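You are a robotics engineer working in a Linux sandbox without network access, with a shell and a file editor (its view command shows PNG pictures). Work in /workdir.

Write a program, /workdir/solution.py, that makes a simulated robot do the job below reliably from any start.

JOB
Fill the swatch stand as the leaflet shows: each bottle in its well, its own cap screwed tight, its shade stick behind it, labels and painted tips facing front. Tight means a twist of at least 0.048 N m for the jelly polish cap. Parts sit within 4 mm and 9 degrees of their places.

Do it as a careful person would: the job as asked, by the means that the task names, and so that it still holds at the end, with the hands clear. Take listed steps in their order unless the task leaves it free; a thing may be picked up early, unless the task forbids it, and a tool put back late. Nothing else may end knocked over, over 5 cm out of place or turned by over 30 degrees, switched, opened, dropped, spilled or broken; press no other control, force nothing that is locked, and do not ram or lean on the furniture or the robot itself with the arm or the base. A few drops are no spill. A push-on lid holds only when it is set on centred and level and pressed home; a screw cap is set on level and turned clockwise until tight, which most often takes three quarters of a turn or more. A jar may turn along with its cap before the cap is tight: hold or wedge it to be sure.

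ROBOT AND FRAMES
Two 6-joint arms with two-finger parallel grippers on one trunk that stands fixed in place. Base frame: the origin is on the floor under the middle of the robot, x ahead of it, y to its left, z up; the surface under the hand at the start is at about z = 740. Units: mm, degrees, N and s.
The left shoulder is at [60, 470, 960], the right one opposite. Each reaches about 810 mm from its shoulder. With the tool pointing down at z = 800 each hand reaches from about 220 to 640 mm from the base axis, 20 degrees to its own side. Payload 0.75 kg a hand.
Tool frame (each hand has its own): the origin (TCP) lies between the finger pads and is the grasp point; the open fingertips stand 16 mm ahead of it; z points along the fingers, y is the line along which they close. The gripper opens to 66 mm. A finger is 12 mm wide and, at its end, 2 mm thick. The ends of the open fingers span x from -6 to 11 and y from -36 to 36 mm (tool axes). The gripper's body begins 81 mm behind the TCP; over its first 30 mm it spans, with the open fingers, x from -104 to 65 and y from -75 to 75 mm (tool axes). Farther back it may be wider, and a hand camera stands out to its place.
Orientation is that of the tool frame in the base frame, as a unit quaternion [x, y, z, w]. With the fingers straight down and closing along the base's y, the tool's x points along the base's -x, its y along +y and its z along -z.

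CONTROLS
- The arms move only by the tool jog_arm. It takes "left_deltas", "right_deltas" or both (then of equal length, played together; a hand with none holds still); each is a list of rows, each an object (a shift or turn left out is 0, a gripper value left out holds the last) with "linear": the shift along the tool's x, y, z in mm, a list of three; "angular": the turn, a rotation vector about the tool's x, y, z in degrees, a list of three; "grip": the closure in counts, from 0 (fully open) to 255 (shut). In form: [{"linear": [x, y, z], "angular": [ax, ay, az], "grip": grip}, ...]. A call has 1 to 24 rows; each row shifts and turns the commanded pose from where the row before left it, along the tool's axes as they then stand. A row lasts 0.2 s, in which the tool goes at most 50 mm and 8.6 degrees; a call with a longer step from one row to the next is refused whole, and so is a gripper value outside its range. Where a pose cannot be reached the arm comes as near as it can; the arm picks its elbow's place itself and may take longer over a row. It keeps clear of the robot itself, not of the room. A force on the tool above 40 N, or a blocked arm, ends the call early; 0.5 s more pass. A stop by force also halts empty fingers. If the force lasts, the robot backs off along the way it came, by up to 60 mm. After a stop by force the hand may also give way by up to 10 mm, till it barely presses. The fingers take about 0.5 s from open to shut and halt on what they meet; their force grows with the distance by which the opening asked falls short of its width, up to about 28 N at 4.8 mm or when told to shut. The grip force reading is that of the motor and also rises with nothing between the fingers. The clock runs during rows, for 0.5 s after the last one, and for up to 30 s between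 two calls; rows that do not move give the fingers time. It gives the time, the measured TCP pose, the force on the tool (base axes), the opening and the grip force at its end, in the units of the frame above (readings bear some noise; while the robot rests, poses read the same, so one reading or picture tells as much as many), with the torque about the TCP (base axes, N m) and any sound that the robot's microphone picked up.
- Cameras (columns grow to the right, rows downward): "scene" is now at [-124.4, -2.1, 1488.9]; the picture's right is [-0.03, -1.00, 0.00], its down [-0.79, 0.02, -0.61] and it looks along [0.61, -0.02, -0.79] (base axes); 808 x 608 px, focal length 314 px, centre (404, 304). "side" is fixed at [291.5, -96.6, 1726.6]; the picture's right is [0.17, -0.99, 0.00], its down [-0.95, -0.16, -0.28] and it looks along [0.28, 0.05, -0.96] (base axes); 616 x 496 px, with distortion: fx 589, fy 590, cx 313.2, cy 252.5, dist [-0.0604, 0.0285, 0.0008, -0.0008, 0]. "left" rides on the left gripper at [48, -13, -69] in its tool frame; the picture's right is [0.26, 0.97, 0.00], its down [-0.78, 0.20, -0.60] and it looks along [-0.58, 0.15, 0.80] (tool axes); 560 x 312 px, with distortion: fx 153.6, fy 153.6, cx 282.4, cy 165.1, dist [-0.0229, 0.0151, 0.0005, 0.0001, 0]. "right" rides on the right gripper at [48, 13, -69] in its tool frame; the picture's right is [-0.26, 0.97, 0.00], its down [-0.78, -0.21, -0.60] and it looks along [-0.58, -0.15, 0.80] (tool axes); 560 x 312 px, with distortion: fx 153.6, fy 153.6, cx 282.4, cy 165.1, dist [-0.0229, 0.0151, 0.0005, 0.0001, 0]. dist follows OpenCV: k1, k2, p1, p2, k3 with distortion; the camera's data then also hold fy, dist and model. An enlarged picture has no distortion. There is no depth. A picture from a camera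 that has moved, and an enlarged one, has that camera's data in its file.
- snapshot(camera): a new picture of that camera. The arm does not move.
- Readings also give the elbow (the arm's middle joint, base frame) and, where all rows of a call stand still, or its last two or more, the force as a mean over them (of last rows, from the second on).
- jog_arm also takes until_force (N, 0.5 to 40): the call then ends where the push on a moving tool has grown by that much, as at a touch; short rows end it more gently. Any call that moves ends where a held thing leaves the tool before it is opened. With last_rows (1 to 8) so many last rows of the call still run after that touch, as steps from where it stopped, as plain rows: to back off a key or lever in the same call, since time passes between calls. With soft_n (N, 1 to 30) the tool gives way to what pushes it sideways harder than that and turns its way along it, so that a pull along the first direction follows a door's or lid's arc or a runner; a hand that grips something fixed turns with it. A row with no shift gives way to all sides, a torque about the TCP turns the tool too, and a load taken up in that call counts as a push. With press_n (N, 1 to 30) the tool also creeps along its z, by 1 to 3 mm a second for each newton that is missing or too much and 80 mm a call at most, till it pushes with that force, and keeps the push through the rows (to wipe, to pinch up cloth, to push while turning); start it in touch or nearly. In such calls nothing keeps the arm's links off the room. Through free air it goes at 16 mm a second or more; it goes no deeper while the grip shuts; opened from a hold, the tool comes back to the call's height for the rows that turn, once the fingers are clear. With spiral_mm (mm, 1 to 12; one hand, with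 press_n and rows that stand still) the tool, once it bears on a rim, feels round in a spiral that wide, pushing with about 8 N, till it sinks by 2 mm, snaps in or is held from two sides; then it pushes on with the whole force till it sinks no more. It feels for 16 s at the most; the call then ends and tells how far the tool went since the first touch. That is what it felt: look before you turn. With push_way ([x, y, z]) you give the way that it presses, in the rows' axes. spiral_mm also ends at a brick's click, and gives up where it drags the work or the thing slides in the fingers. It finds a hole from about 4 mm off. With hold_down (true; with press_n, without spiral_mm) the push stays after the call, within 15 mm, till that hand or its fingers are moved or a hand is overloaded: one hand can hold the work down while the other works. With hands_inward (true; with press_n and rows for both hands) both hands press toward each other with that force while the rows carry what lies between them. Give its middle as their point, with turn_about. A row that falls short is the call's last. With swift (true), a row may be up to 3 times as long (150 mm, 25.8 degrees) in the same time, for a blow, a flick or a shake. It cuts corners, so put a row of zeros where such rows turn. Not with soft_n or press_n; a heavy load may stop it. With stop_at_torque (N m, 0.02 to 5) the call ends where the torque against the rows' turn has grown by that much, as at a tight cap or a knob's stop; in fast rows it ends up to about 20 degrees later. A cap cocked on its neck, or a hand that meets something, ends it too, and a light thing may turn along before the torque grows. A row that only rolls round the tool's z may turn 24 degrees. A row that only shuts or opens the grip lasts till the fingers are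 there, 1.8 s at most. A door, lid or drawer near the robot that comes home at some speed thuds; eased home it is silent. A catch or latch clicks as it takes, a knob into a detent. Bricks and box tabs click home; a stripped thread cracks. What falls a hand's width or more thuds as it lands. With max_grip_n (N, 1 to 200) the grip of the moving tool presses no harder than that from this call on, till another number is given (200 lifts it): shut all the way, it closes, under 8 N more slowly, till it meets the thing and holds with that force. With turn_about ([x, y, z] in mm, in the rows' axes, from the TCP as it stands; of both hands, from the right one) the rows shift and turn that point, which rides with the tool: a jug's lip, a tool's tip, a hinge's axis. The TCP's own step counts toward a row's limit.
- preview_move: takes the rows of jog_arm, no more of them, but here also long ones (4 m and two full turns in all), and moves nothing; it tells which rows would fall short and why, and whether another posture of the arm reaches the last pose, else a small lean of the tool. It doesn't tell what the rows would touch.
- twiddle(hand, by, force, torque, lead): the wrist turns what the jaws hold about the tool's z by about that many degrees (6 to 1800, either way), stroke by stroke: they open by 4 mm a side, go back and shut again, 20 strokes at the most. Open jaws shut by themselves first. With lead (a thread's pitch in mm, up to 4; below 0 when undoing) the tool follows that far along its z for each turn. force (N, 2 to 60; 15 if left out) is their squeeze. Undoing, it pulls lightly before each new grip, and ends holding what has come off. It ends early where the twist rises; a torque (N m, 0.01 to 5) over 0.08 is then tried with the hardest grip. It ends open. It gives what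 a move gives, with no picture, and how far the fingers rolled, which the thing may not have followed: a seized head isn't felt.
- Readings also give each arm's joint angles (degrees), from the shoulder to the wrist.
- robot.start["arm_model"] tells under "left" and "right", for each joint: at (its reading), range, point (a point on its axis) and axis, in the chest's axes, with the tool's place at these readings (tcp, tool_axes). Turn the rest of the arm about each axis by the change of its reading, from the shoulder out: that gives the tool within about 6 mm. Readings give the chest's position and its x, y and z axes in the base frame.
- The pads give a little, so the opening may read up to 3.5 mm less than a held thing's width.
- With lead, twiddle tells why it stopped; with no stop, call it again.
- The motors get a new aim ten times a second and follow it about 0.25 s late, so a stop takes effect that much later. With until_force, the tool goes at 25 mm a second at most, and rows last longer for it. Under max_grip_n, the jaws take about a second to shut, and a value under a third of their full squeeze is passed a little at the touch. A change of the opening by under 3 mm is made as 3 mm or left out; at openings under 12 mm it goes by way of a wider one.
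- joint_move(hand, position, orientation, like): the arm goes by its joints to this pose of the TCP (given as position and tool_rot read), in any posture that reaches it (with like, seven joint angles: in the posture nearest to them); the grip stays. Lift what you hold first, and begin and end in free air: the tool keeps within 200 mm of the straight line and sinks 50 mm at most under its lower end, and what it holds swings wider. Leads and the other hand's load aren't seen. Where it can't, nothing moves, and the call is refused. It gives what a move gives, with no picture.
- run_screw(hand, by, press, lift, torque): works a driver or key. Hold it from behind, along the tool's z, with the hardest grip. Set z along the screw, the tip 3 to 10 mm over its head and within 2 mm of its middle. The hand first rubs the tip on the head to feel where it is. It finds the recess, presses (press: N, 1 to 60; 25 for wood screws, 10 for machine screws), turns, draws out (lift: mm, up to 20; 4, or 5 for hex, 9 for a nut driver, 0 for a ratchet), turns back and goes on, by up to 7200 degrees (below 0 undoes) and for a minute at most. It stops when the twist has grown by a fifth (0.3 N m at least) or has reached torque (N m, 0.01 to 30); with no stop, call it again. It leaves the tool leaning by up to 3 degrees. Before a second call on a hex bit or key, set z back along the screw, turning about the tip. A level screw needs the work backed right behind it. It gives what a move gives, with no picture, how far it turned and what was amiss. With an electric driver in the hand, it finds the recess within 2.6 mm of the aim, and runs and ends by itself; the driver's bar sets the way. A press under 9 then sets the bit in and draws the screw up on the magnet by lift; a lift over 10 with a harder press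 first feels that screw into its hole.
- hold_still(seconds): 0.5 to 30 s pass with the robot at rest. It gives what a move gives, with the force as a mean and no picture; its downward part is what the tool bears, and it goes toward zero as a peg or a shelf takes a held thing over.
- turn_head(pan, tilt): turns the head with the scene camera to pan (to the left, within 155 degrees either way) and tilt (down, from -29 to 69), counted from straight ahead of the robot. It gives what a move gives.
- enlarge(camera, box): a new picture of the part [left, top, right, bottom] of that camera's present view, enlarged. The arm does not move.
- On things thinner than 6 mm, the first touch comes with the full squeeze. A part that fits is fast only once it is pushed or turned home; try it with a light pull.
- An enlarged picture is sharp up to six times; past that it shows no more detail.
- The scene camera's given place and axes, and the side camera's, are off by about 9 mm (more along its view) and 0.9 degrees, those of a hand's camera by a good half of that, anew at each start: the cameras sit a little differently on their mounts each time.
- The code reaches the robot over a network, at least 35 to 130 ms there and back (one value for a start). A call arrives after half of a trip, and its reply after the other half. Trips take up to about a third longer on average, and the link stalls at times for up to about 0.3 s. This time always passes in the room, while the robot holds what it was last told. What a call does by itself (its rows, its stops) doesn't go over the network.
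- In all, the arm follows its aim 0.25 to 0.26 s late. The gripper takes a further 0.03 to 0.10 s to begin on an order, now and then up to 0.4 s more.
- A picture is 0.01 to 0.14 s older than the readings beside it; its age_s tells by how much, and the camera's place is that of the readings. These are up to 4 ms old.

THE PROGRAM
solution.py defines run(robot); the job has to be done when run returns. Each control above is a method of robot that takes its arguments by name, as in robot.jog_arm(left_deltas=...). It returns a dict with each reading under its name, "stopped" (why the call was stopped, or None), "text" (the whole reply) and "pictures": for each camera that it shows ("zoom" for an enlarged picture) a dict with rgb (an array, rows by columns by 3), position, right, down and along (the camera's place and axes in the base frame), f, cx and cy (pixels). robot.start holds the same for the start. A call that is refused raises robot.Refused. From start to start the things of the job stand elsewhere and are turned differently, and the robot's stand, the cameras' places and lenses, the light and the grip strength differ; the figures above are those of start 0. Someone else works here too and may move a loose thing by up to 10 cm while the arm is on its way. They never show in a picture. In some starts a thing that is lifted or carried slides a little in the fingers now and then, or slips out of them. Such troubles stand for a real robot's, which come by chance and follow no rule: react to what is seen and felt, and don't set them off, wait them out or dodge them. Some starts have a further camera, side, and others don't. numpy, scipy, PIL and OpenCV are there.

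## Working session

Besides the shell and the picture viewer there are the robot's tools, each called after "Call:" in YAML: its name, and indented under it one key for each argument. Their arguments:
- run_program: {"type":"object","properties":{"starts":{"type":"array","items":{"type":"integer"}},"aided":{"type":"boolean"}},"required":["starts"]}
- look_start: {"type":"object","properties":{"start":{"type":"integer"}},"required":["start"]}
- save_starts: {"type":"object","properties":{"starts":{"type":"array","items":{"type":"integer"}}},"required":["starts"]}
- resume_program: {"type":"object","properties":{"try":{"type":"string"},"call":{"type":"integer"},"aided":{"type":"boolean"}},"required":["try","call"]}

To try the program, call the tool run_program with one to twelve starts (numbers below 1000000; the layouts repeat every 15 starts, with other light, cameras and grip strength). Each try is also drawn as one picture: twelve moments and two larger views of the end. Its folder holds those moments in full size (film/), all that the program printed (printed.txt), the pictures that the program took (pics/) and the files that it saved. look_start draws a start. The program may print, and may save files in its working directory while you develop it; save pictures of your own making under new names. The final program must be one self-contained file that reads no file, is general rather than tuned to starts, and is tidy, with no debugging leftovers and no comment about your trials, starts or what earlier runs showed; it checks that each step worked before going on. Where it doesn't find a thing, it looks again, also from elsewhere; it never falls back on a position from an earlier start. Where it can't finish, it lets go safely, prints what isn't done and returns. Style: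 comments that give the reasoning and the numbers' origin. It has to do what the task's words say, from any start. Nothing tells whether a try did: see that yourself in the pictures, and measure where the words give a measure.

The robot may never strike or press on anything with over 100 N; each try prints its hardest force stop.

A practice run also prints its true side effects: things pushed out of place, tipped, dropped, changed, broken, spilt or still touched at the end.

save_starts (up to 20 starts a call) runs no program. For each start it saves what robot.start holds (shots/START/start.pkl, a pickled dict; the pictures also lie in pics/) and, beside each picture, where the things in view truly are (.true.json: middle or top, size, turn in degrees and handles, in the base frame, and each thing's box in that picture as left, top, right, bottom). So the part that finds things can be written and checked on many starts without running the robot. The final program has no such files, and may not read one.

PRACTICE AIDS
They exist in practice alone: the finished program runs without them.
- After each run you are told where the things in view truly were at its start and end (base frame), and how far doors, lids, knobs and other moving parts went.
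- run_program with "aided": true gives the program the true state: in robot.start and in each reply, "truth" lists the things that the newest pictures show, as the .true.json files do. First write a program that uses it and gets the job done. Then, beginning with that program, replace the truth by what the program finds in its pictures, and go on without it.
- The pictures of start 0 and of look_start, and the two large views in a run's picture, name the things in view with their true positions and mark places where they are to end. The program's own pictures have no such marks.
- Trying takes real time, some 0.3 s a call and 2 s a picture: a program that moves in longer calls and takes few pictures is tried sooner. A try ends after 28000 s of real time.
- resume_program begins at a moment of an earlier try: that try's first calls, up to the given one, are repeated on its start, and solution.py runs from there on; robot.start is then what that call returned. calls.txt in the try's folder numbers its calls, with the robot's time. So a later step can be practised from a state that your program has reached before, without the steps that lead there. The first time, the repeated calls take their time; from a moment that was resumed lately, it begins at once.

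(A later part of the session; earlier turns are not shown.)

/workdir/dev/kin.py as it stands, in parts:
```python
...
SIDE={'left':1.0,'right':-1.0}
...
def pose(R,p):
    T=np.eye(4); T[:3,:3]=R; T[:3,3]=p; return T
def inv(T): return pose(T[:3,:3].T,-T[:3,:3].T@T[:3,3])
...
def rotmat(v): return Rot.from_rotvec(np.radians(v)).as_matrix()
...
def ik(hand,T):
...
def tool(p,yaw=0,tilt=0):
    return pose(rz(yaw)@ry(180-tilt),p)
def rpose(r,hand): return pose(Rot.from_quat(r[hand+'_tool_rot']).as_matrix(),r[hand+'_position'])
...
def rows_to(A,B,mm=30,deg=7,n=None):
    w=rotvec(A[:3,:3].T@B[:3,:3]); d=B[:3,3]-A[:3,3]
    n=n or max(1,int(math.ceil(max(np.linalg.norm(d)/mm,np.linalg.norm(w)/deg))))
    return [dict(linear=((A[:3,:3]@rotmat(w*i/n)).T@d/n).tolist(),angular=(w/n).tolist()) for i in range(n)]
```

View /workdir/runs/004_start0/pics/094_left.png

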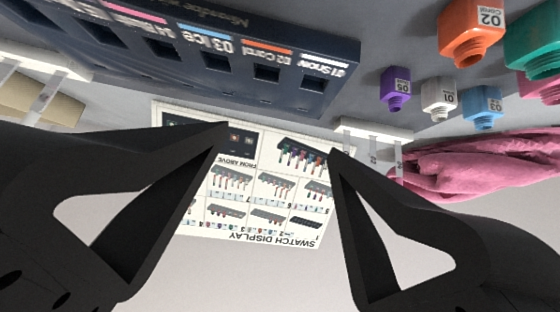

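View /workdir/runs/004_start0/pics/096_zoom.png

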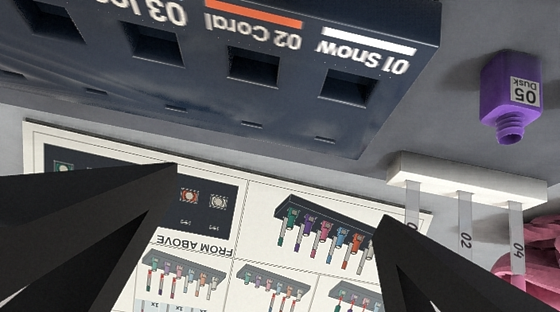

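View /workdir/runs/004_start0/pics/098_zoom.png

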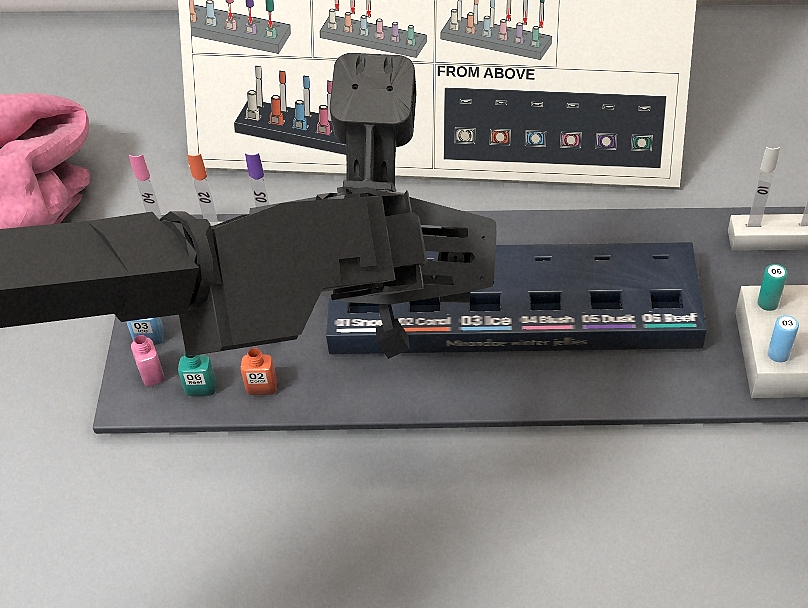

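View /workdir/runs/004_start0/film/11_70s.png

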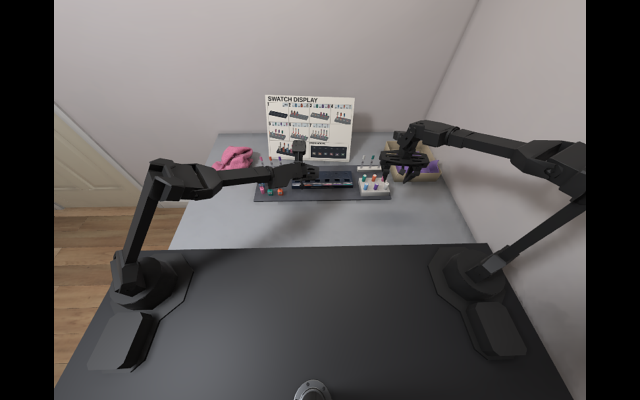

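```bash
cd /workdir/dev; cat > e2.py <<'EOF'
def run(robot):
    np.set_printoptions(precision=2,suppress=True,linewidth=200)
    log=[]
    cmd={h:rpose(robot.start,h) for h in SIDE}
    last={}
    def go(h,T,grip=None,**kw):
        assert ik(h,T) is not None,(h,T)
        rows=rows_to(cmd[h],T,**kw)
        if grip is not None: rows[0]['grip']=grip
        rows+= [{}]*3
        for i in range(0,len(rows),24): r=robot.jog_arm(**{h+'_deltas':rows[i:i+24]})
        cmd[h]=T
        if r['stopped']: print(r['stopped'])
    def shot(cam,box=None,tag=''):
        r=robot.enlarge(camera=cam,box=box) if box else robot.snapshot(camera=cam)
        p=r['pictures']['zoom' if box else cam]
        log.append(dict(cam=cam,box=box,tag=tag,pic=p,r={k:v for k,v in r.items() if k not in('pictures','text')},cmd={h:cmd[h].copy() for h in SIDE}))
        return p
    def zoom(cam,p,X,w):
        d=np.array(X)-p['position']; z=d@p['along']
        u,v=p['cx']+p['f']*(d@p['right'])/z,p['cy']+p['f']*(d@p['down'])/z
        H,W=p['rgb'].shape[:2]; h=w*H/W
        shot(cam,[int(u-w/2),int(v-h/2),int(u+w/2),int(v+h/2)])
    go('left',tool([330,400,1000])); go('right',tool([330,-400,1000]))
    robot.turn_head(pan=-3,tilt=48)
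    p=shot('scene'); zoom('scene',p,[530,-50,760],260)
    for y in (190,30,-130,-285): zoom('scene',p,[540,y,780],80)
    p=shot('side'); zoom('side',p,[540,-50,760],400)
    for y in (190,30,-130,-285): zoom('side',p,[540,y,780],120)
    # fingers against the wall, at several openings
    for h in SIDE:
        s=SIDE[h]
        go(h,tool([380,s*300,950],0,10))
        for g in (0,80,160,210,255):
            go(h,cmd[h],grip=g); shot(h,None,'fing'); shot(h,[170,70,390,193],'fing')
        go(h,cmd[h],grip=0)
    # one hand seen by the other
    go('right',tool([400,-60,950],0,0)); go('left',tool([400,130,1000],-90,45)); shot('left',None,'body')
    go('right',tool([400,-60,950],90,0)); shot('left',None,'body')
    go('right',tool([400,-60,950],45,0)); shot('left',None,'body')
    go('right',tool([330,-400,1000]))
    P={'left':[(470,190,860,0,0),(480,190,830,0,20),(450,190,830,0,40),(480,100,830,-40,30),(500,57,810,0,40),(500,15,810,0,45),(510,-20,820,-40,50),(450,20,830,0,25),(540,20,850,0,55),(500,57,880,0,30),(570,190,850,0,40),(560,190,870,-20,20),(400,0,850,0,0),(400,0,850,-45,30),(500,57,810,0,40)],
       'right':[(470,-280,870,0,0),(480,-280,850,0,20),(440,-280,840,0,40),(500,-155,810,0,0),(500,-110,810,0,20),(500,-70,810,0,35),(500,-27,810,0,45),(500,15,820,40,45),(500,50,820,45,55),(540,-60,850,0,50),(570,-285,860,0,40),(400,0,850,0,0),(400,0,850,45,30),(500,-70,810,0,35)]}
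    for h in SIDE:
        s=SIDE[h]
        for x,y,z,yaw,tilt in P[h]:
            T=tool([x,y,z],yaw,tilt)
            if ik(h,T) is None: print('skip',h,x,y,z); continue
            U=cmd[h].copy(); U[2,3]=max(U[2,3],890); V=T.copy(); V[2,3]=max(z,890)
            if ik(h,U) is not None and ik(h,V) is not None: go(h,U); go(h,V)
            go(h,T); shot(h,None,'view'); shot(h,[140,5,420,161],'view')
        U=cmd[h].copy(); U[2,3]=900; go(h,U)
        go(h,tool([330,s*400,1000]))
    pickle.dump(log,open('log.pkl','wb'))
EOF
cat kin.py e2.py > ../solution.py
```

```text
(no output)
```

Call:
run_program:
  starts: [2,17]
  aided: true

```text
start 2: the program ran to its end; ended at 238 s after 206 calls; force stops 0; side effects: none; picture: runs/005_start2/film.png
truly, at the start (base frame, mm): jelly polish bottle middle [523.0, 187.0, 768.0], turned -90.0 degrees; shade stick middle [616.0, -243.0, 800.0], turned -90.0 degrees; jelly polish bottle middle [473.0, 142.0, 768.0], turned -90.0 degrees; shade stick middle [616.0, 190.0, 800.0], turned -90.0 degrees; jelly polish bottle middle [523.0, 232.0, 768.0], turned -90.0 degrees; shade stick middle [616.0, -329.0, 800.0], turned -90.0 degrees; jelly polish bottle middle [473.0, 232.0, 768.0], turned -90.0 degrees; shade stick middle [616.0, 233.0, 800.0], turned -90.0 degrees; jelly polish bottle middle [523.0, 142.0, 768.0], turned -90.0 degrees; shade stick middle [616.0, 147.0, 800.0], turned -90.0 degrees; jelly polish bottle middle [473.0, 187.0, 768.0], turned -90.0 degrees; shade stick middle [616.0, -286.0, 800.0], turned -90.0 degrees; jelly polish cap middle [473.0, -328.0, 782.0], turned -90.0 degrees; jelly polish cap middle [523.0, -283.0, 782.0], turned -90.0 degrees; jelly polish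 cap middle [473.0, -238.0, 782.0], turned -90.0 degrees; jelly polish cap middle [523.0, -328.0, 782.0], turned -90.0 degrees
truly, at the end (base frame, mm): jelly polish bottle middle [523.0, 187.0, 768.0], turned -90.0 degrees; shade stick middle [616.0, -243.0, 800.0], turned -90.0 degrees; jelly polish bottle middle [473.0, 142.0, 768.0], turned -90.0 degrees; shade stick middle [616.0, 190.0, 800.0], turned -90.0 degrees; jelly polish bottle middle [523.0, 232.0, 768.0], turned -90.0 degrees; shade stick middle [616.0, -329.0, 800.0], turned -90.0 degrees; jelly polish bottle middle [473.0, 232.0, 768.0], turned -90.0 degrees; shade stick middle [616.0, 233.0, 800.0], turned -90.0 degrees; jelly polish bottle middle [523.0, 142.0, 768.0], turned -90.0 degrees; shade stick middle [616.0, 147.0, 800.0], turned -90.0 degrees; jelly polish bottle middle [473.0, 187.0, 768.0], turned -90.0 degrees; shade stick middle [616.0, -286.0, 800.0], turned -90.0 degrees; jelly polish cap middle [473.0, -328.0, 782.0], turned -90.0 degrees; jelly polish cap middle [523.0, -283.0, 782.0], turned -90.0 degrees; jelly polish cap middle [473.0, -238.0, 782.0], turned -90.0 degrees; jelly polish cap middle [523.0, -328.0, 782.0], turned -90.0 degrees

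start 17: the program ran to its end; ended at 239 s after 206 calls; force stops 0; side effects: none; picture: runs/005_start17/film.png
truly, at the start (base frame, mm): jelly polish bottle middle [523.0, 187.0, 768.0], turned -90.0 degrees; shade stick middle [616.0, -243.0, 800.0], turned -90.0 degrees; jelly polish bottle middle [473.0, 142.0, 768.0], turned -90.0 degrees; shade stick middle [616.0, 190.0, 800.0], turned -90.0 degrees; jelly polish bottle middle [523.0, 232.0, 768.0], turned -90.0 degrees; shade stick middle [616.0, -329.0, 800.0], turned -90.0 degrees; jelly polish bottle middle [473.0, 232.0, 768.0], turned -90.0 degrees; shade stick middle [616.0, 233.0, 800.0], turned -90.0 degrees; jelly polish bottle middle [523.0, 142.0, 768.0], turned -90.0 degrees; shade stick middle [616.0, 147.0, 800.0], turned -90.0 degrees; jelly polish bottle middle [473.0, 187.0, 768.0], turned -90.0 degrees; shade stick middle [616.0, -286.0, 800.0], turned -90.0 degrees; jelly polish cap middle [473.0, -328.0, 782.0], turned -90.0 degrees; jelly polish cap middle [523.0, -283.0, 782.0], turned -90.0 degrees; jelly polish cap middle [473.0, -238.0, 782.0], turned -90.0 degrees; jelly polish cap middle [523.0, -328.0, 782.0], turned -90.0 degrees
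truly, at the end (base frame, mm): jelly polish bottle middle [523.0, 187.0, 768.0], turned -90.0 degrees; shade stick middle [616.0, -243.0, 800.0], turned -90.0 degrees; jelly polish bottle middle [473.0, 142.0, 768.0], turned -90.0 degrees; shade stick middle [616.0, 190.0, 800.0], turned -90.0 degrees; jelly polish bottle middle [523.0, 232.0, 768.0], turned -90.0 degrees; shade stick middle [616.0, -329.0, 800.0], turned -90.0 degrees; jelly polish bottle middle [473.0, 232.0, 768.0], turned -90.0 degrees; shade stick middle [616.0, 233.0, 800.0], turned -90.0 degrees; jelly polish bottle middle [523.0, 142.0, 768.0], turned -90.0 degrees; shade stick middle [616.0, 147.0, 800.0], turned -90.0 degrees; jelly polish bottle middle [473.0, 187.0, 768.0], turned -90.0 degrees; shade stick middle [616.0, -286.0, 800.0], turned -90.0 degrees; jelly polish cap middle [473.0, -328.0, 782.0], turned -90.0 degrees; jelly polish cap middle [523.0, -283.0, 782.0], turned -90.0 degrees; jelly polish cap middle [473.0, -238.0, 782.0], turned -90.0 degrees; jelly polish cap middle [523.0, -328.0, 782.0], turned -90.0 degrees
```

```bash
ls /workdir/runs; ls -la /workdir/runs/*start2 /workdir/runs/*start17
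```

```text
002_start1
003_start0
004_start0
005_start17
005_start2
/workdir/runs/005_start17:
total 56792
drwxr-xr-x 4 agent agent     4096 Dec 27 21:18 .
drwxr-xr-x 7 agent agent     4096 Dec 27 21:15 ..
-rw-r--r-- 1 agent agent     3949 Jan  1  1970 calls.txt
drwxr-xr-x 2 agent agent     4096 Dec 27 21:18 film
-rw-r--r-- 1 agent agent   975281 Jan  1  1970 film.png
-rw-r--r-- 1 agent agent 57133721 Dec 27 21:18 log.pkl
drwxr-xr-x 2 agent agent    12288 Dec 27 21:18 pics
-rw-r--r-- 1 agent agent        0 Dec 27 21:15 printed.txt
-rw-r--r-- 1 agent agent     5265 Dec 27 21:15 solution.py

/workdir/runs/005_start2:
total 56820
drwxr-xr-x 4 agent agent     4096 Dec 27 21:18 .
drwxr-xr-x 7 agent agent     4096 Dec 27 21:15 ..
-rw-r--r-- 1 agent agent     3949 Jan  1  1970 calls.txt
drwxr-xr-x 2 agent agent     4096 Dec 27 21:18 film
-rw-r--r-- 1 agent agent  1007767 Jan  1  1970 film.png
-rw-r--r-- 1 agent agent 57133721 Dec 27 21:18 log.pkl
drwxr-xr-x 2 agent agent    12288 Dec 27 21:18 pics
-rw-r--r-- 1 agent agent        0 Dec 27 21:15 printed.txt
-rw-r--r-- 1 agent agent     5265 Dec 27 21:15 solution.py
```

```bash
cd /workdir/dev; df -h /workdir | tail -1; cat > viz.py <<'EOF'
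import numpy as np, cv2, pickle
def montage(ims,cols,path,scale=1.0,labels=None):
    ims=[cv2.resize(i,None,fx=scale,fy=scale,interpolation=cv2.INTER_AREA if scale<1 else cv2.INTER_CUBIC) if scale!=1 else i.copy() for i in ims]
    H=max(i.shape[0] for i in ims); W=max(i.shape[1] for i in ims)
    out=np.zeros((H*((len(ims)+cols-1)//cols),W*cols,3),np.uint8)
    for k,i in enumerate(ims):
        i=np.ascontiguousarray(i)
        if labels is not None: cv2.putText(i,str(labels[k]),(4,16),0,0.55,(255,255,0),2)
        out[k//cols*H:k//cols*H+i.shape[0],k%cols*W:k%cols*W+i.shape[1]]=i
    cv2.imwrite('/workdir/pics/'+path,out[...,::-1])
def gamma(i,g=0.5): return (255*(i/255.)**g).astype(np.uint8)
EOF
python3 -c "
from viz import *
L=pickle.load(open('../runs/005_start2/log.pkl','rb'))
print([(i,l['cam'],l['tag']) for i,l in enumerate(L) if i<36])
ids=[i for i,l in enumerate(L) if l['tag']=='view' and l['box'] is None]
sel=[ids[k] for k in (0,1,4,5,8,10,15,16,18,20,22,24)]
montage([L[i]['pic']['rgb'] for i in sel],3,'m1.png',labels=sel)
ids=[i for i,l in enumerate(L) if l['tag']=='body']+[12,13,17,19,21,31]
montage([gamma(L[i]['pic']['rgb']) for i in ids],3,'m2.png',labels=ids)
"
```

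```text
/dev/vda        252G  1.6G   80G   2% /
[(0, 'scene', ''), (1, 'scene', ''), (2, 'scene', ''), (3, 'scene', ''), (4, 'scene', ''), (5, 'scene', ''), (6, 'side', ''), (7, 'side', ''), (8, 'side', ''), (9, 'side', ''), (10, 'side', ''), (11, 'side', ''), (12, 'left', 'fing'), (13, 'left', 'fing'), (14, 'left', 'fing'), (15, 'left', 'fing'), (16, 'left', 'fing'), (17, 'left', 'fing'), (18, 'left', 'fing'), (19, 'left', 'fing'), (20, 'left', 'fing'), (21, 'left', 'fing'), (22, 'right', 'fing'), (23, 'right', 'fing'), (24, 'right', 'fing'), (25, 'right', 'fing'), (26, 'right', 'fing'), (27, 'right', 'fing'), (28, 'right', 'fing'), (29, 'right', 'fing'), (30, 'right', 'fing'), (31, 'right', 'fing'), (32, 'left', 'body'), (33, 'left', 'body'), (34, 'left', 'body'), (35, 'left', 'view')]
```

View /workdir/pics/m1.png

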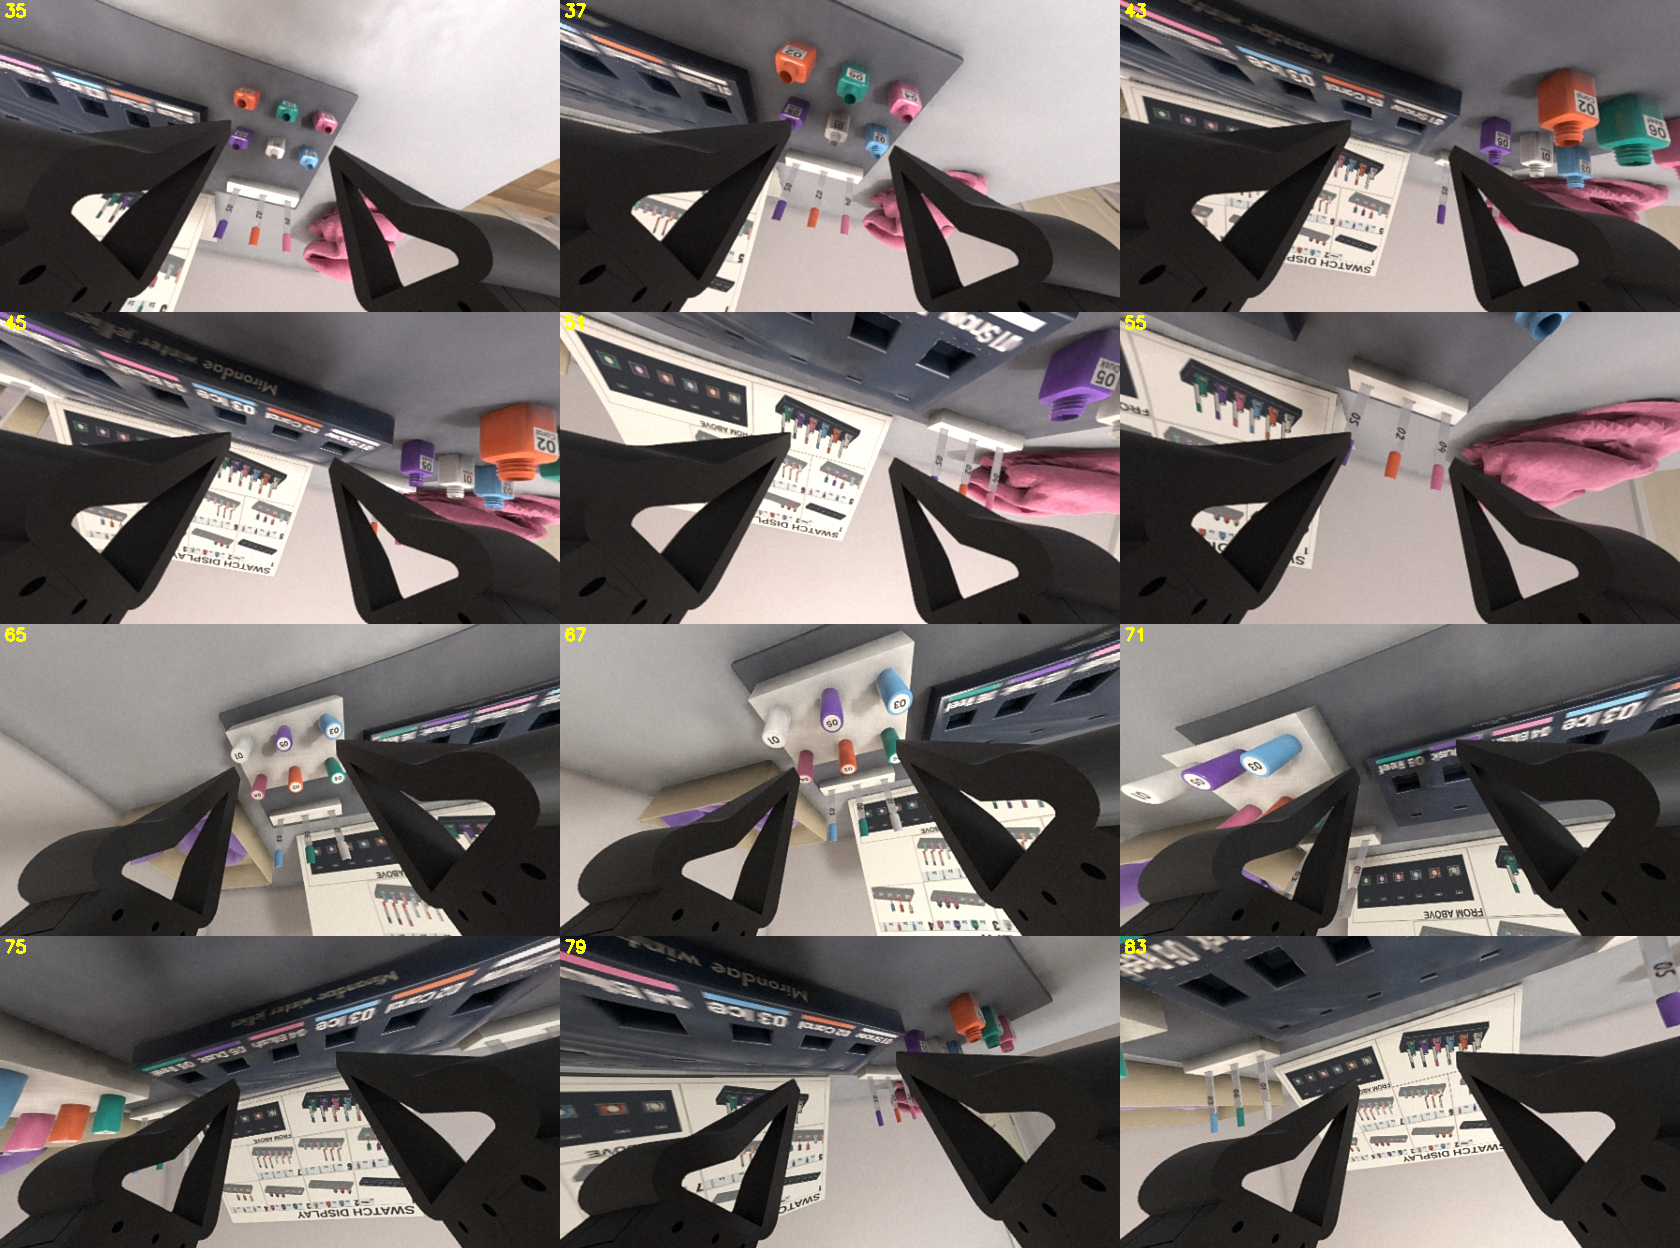

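View /workdir/pics/m2.png

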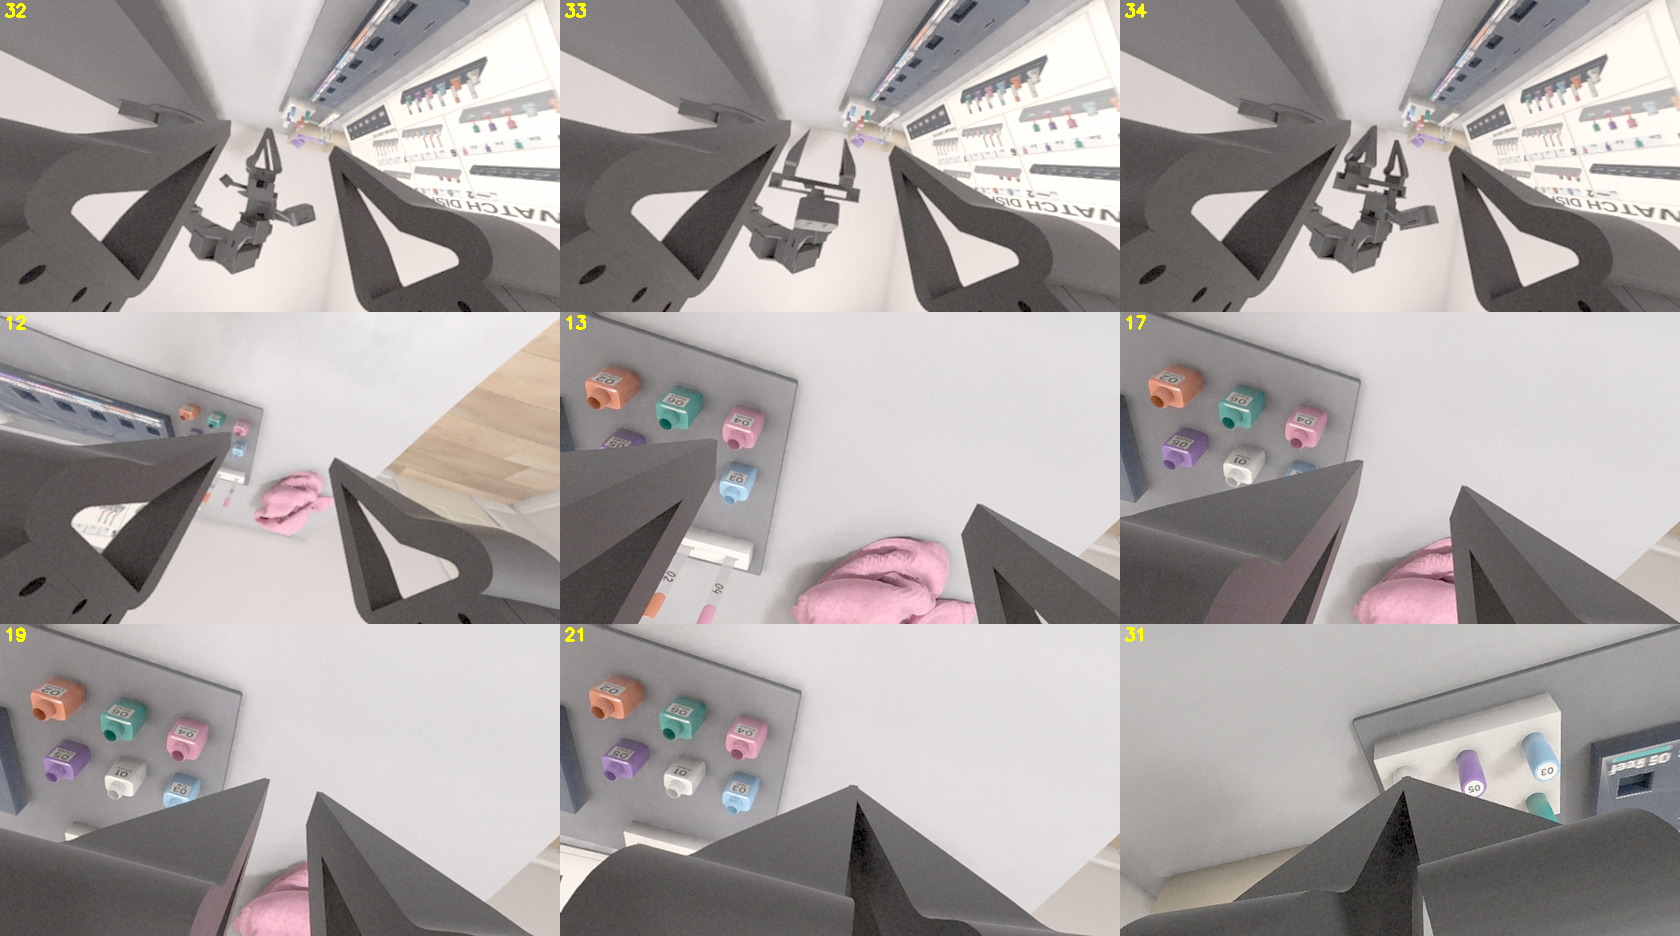

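```bash
cd /workdir/dev; python3 -c "
from viz import *
L=pickle.load(open('../runs/005_start2/log.pkl','rb'))
montage([gamma(L[i]['pic']['rgb'],0.7) for i in (8,9,10,11)],2,'m1.png',labels=(8,9,10,11))
for i in (2,3,4,5,7,8,9,10,11,35,36): print(i,L[i]['box'],L[i]['pic']['rgb'].shape,{k:v for k,v in L[i]['pic'].items() if k in('f','cx','cy')})
print(L[8]['pic']['position'],L[8]['pic']['along'])
"
```

```text
2 [280, 273, 360, 333] (608, 808, 3) {'f': 3545.8, 'cx': 1252.4, 'cy': 314.1}
3 [338, 270, 418, 331] (608, 808, 3) {'f': 3499.2, 'cx': 663.1, 'cy': 338.9}
4 [396, 268, 476, 328] (608, 808, 3) {'f': 3545.8, 'cx': 80.8, 'cy': 364.6}
5 [451, 266, 531, 326] (608, 808, 3) {'f': 3545.8, 'cx': -474.7, 'cy': 384.8}
7 [101, 65, 501, 387] (500, 616, 3) {'f': 832.5, 'cx': 326.6, 'cy': 291.5}
8 [108, 186, 228, 283] (500, 616, 3) {'f': 2777.3, 'cx': 1047.7, 'cy': 342.5}
9 [196, 179, 316, 276] (500, 616, 3) {'f': 2804.3, 'cx': 601.4, 'cy': 378.4}
10 [285, 172, 405, 269] (500, 616, 3) {'f': 2806.2, 'cx': 144.5, 'cy': 414.4}
11 [370, 166, 490, 262] (500, 616, 3) {'f': 2781.1, 'cx': -288.4, 'cy': 446.9}
35 None (312, 560, 3) {'f': 153.6, 'cx': 282.4, 'cy': 165.1}
36 [140, 5, 420, 161] (312, 560, 3) {'f': 304.3, 'cx': 284.8, 'cy': 319.8}
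[ 373.3  -59.  1756.1] [ 0.1165 -0.009  -0.9932]
```

View /workdir/pics/m1.png

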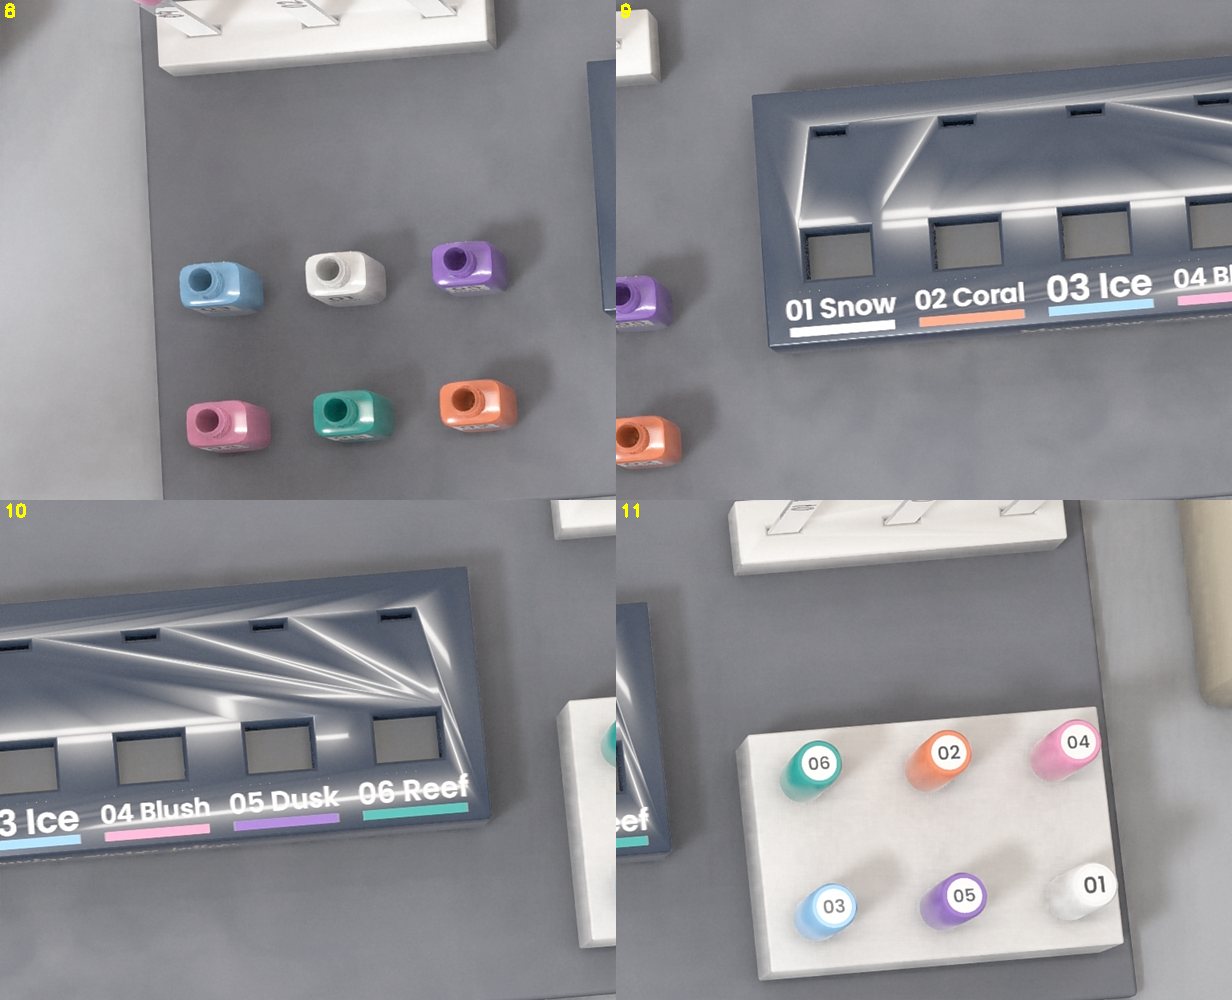

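```bash
cd /workdir/dev; python3 -c "
from viz import *
L=pickle.load(open('../runs/005_start2/log.pkl','rb'))
montage([gamma(L[i]['pic']['rgb'],0.7) for i in (2,3,4,5)],2,'m1.png',labels=(2,3,4,5))
"
```

```text
(no output)
```

View /workdir/pics/m1.png

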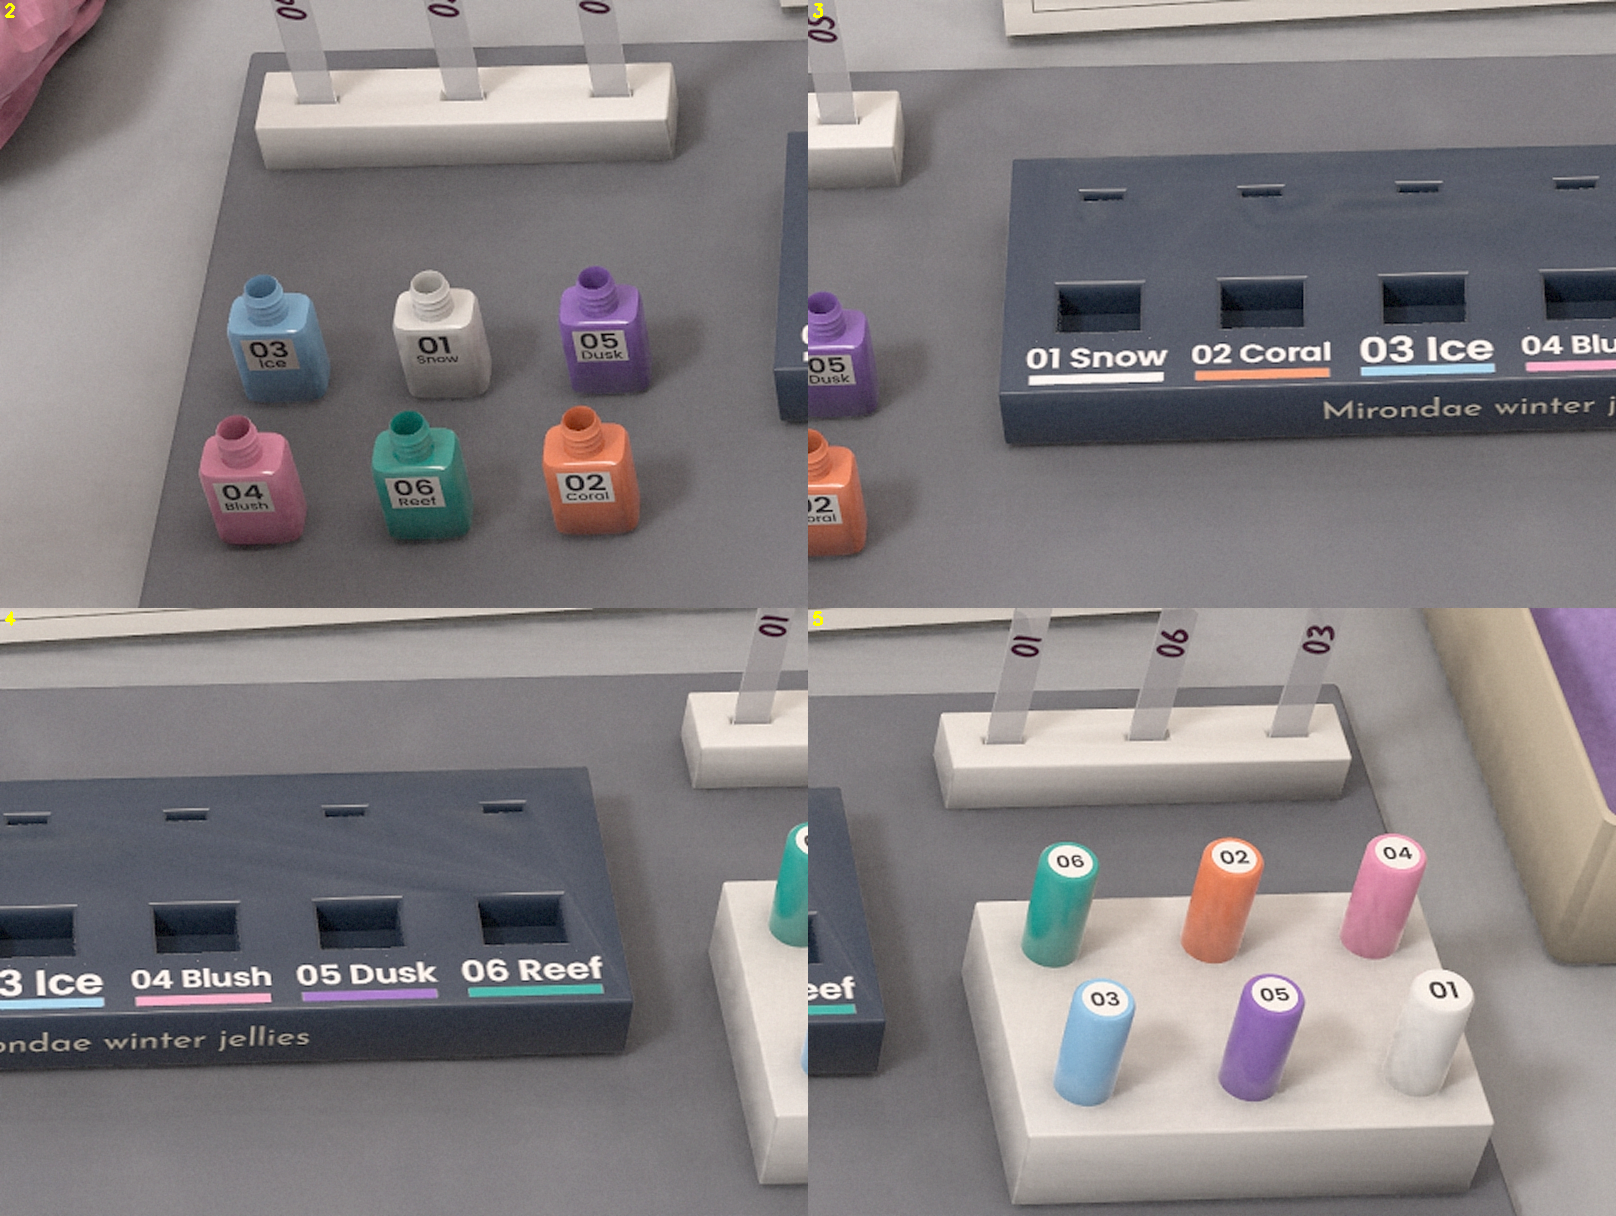

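```bash
cd /workdir/dev; cat > cal0.py <<'EOF'
from kin import *
from scipy.optimize import least_squares
np.set_printoptions(precision=1,suppress=True,linewidth=200)
L=pickle.load(open('../runs/005_start2/log.pkl','rb'))
def campose(p):
    R=np.array([p['right'],p['down'],p['along']]).T; u,_,v=np.linalg.svd(R); return pose(u@v,p['position'])
off={8:(0,0),9:(616,0),10:(0,500),11:(616,500),2:(0,0),3:(808,0),4:(0,608),5:(808,608)}
def nrm(i,u,v):
    p=L[i]['pic']; return np.array([(u-off[i][0]-p['cx'])/p['f'],(v-off[i][1]-p['cy'])/p['f']])
K=[(523,232,788),(523,187,788),(523,142,788),(473,232,788),(473,187,788),(473,142,788),(523,-238,812),(523,-283,812),(523,-328,812),(473,-238,812),(473,-283,812),(473,-328,812)]
A=[(8,202,279),(8,330,268),(8,456,259),(8,208,418),(8,335,409),(8,463,398),(11,819,763),(11,949,752),(11,1078,742),(11,834,906),(11,964,895),(11,1095,884)]
B=[(2,261,288),(2,428,283),(2,595,279),(2,233,429),(2,406,424),(2,579,419),(5,1069,861),(5,1234,857),(5,1397,853),(5,1105,999),(5,1274,994),(5,1444,990)]
T={}
for n,O in (('side',A),('scene',B)):
    T0=campose(L[O[0][0]]['pic'])
    def mk(x): return T0@pose(rotmat(x[:3]),x[3:])
    def f(x):
        Ti=inv(mk(x)); X=np.array(K)@Ti[:3,:3].T+Ti[:3,3]
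        return np.r_[((X[:,:2]/X[:,2:]-np.array([nrm(*o) for o in O]))*3000).ravel(),x[:3]/.6,x[3:]/6]
    r=least_squares(f,np.zeros(6)); print(n,r.x,r.fun[:-6].std()); T[n]=mk(r.x)
def ray(o):
    C=T['side' if o[0]>7 else 'scene']; d=C[:3,:3]@np.r_[nrm(*o),1]; return C[:3,3],d/np.linalg.norm(d)
def tri(*os):
    M=np.zeros((3,3)); b=np.zeros(3)
    for o in os:
        c,d=ray(o); P=np.eye(3)-np.outer(d,d); M+=P; b+=P@c
    return np.linalg.solve(M,b)
def onz(o,z):
    c,d=ray(o); return c+d*(z-c[2])/d[2]
if __name__=='__main__':
  for n,a,b in [('stand back left',(9,752,95),(3,1013,159)),('stand front left',(9,768,345),(3,1000,393)),('stand back right',(10,467,567),(4,587,768)),('stand front right',(10,489,818),(4,632,1002)),
  ('bar1 back left',(9,790,328),(3,1029,376)),('bar1 front right',(9,895,329),(3,1164,382)),('bar6 back left',(10,363,811),(4,468,988)),('bar6 front right',(10,468,811),(4,603,993)),
  ('well1 back left',(9,803,229),(3,1057,283)),('well1 back right',(9,872,224),(3,1145,281)),('well1 front right',(9,875,276),(3,1142,330)),('well6 back left',(10,372,711),(4,477,894)),('well6 front right',(10,444,759),(4,568,942)),
  ('slot1 back left',(9,810,128),(3,1080,190)),('slot1 front right',(9,847,135),(3,1125,199)),('slot6 back left',(10,378,613),(4,480,803)),('slot6 front right',(10,414,620),(4,526,812)),
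  ('rack back left',(11,748,735),(5,976,903)),('rack front left',(11,771,972),(5,1027,1138)),('rack front right',(11,1123,942),(5,1493,1122)),
  ('holderL front left',(8,160,68),(2,256,126)),('holderL front right',(8,489,41),(2,670,116)),('holderR front left',(11,741,564),(5,952,767)),('holderR front right',(11,1067,537),(5,1351,758)),
  ]: print(n,tri(a,b))
  print('mat',onz((2,252,53),748),onz((5,1337,685),748),onz((11,1136,992),748))
EOF
python3 cal0.py
```

```text
side [-0.2 -0.2  0.3  0.9  7.4 -3.6] 0.6487725380339787
scene [ -0.4  -0.   -0.8  -1.4   4.2 -17.7] 0.39293150368820984
stand back left [593.2  93.7 772.3]
stand front left [502.6  93.6 772.1]
stand back right [ 593.4 -189.6  771.3]
stand front right [ 502.  -189.1  771.6]
bar1 back left [508.   85.5 772.7]
bar1 front right [504.6  48.2 772.6]
bar6 back left [ 508.1 -144.5  772.3]
bar6 front right [ 505.1 -181.6  772.2]
well1 back left [543.2  78.8 772.3]
well1 back right [542.9  54.  772.5]
well1 front right [524.1  54.4 772.5]
well6 back left [ 543.8 -151.1  771.9]
well6 front right [ 524.5 -174.7  772. ]
slot1 back left [579.4  73.6 772.8]
slot1 front right [575.9  60.6 772.2]
slot6 back left [ 579.  -156.2  772.6]
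slot6 front right [ 575.5 -169.1  772. ]
rack back left [ 540.9 -220.4  777. ]
rack front left [ 455.3 -220.   776.8]
rack front right [ 455.7 -345.4  777.5]
holderL front left [604.5 248.9 768.8]
holderL front right [604.7 129.1 768.5]
holderR front left [ 606.1 -225.7  766.3]
holderR front right [ 606.4 -345.5  765.6]
mat [656.8 261.4 748. ] [ 656.3 -356.9  748. ] [ 439.8 -356.7  748. ]
```

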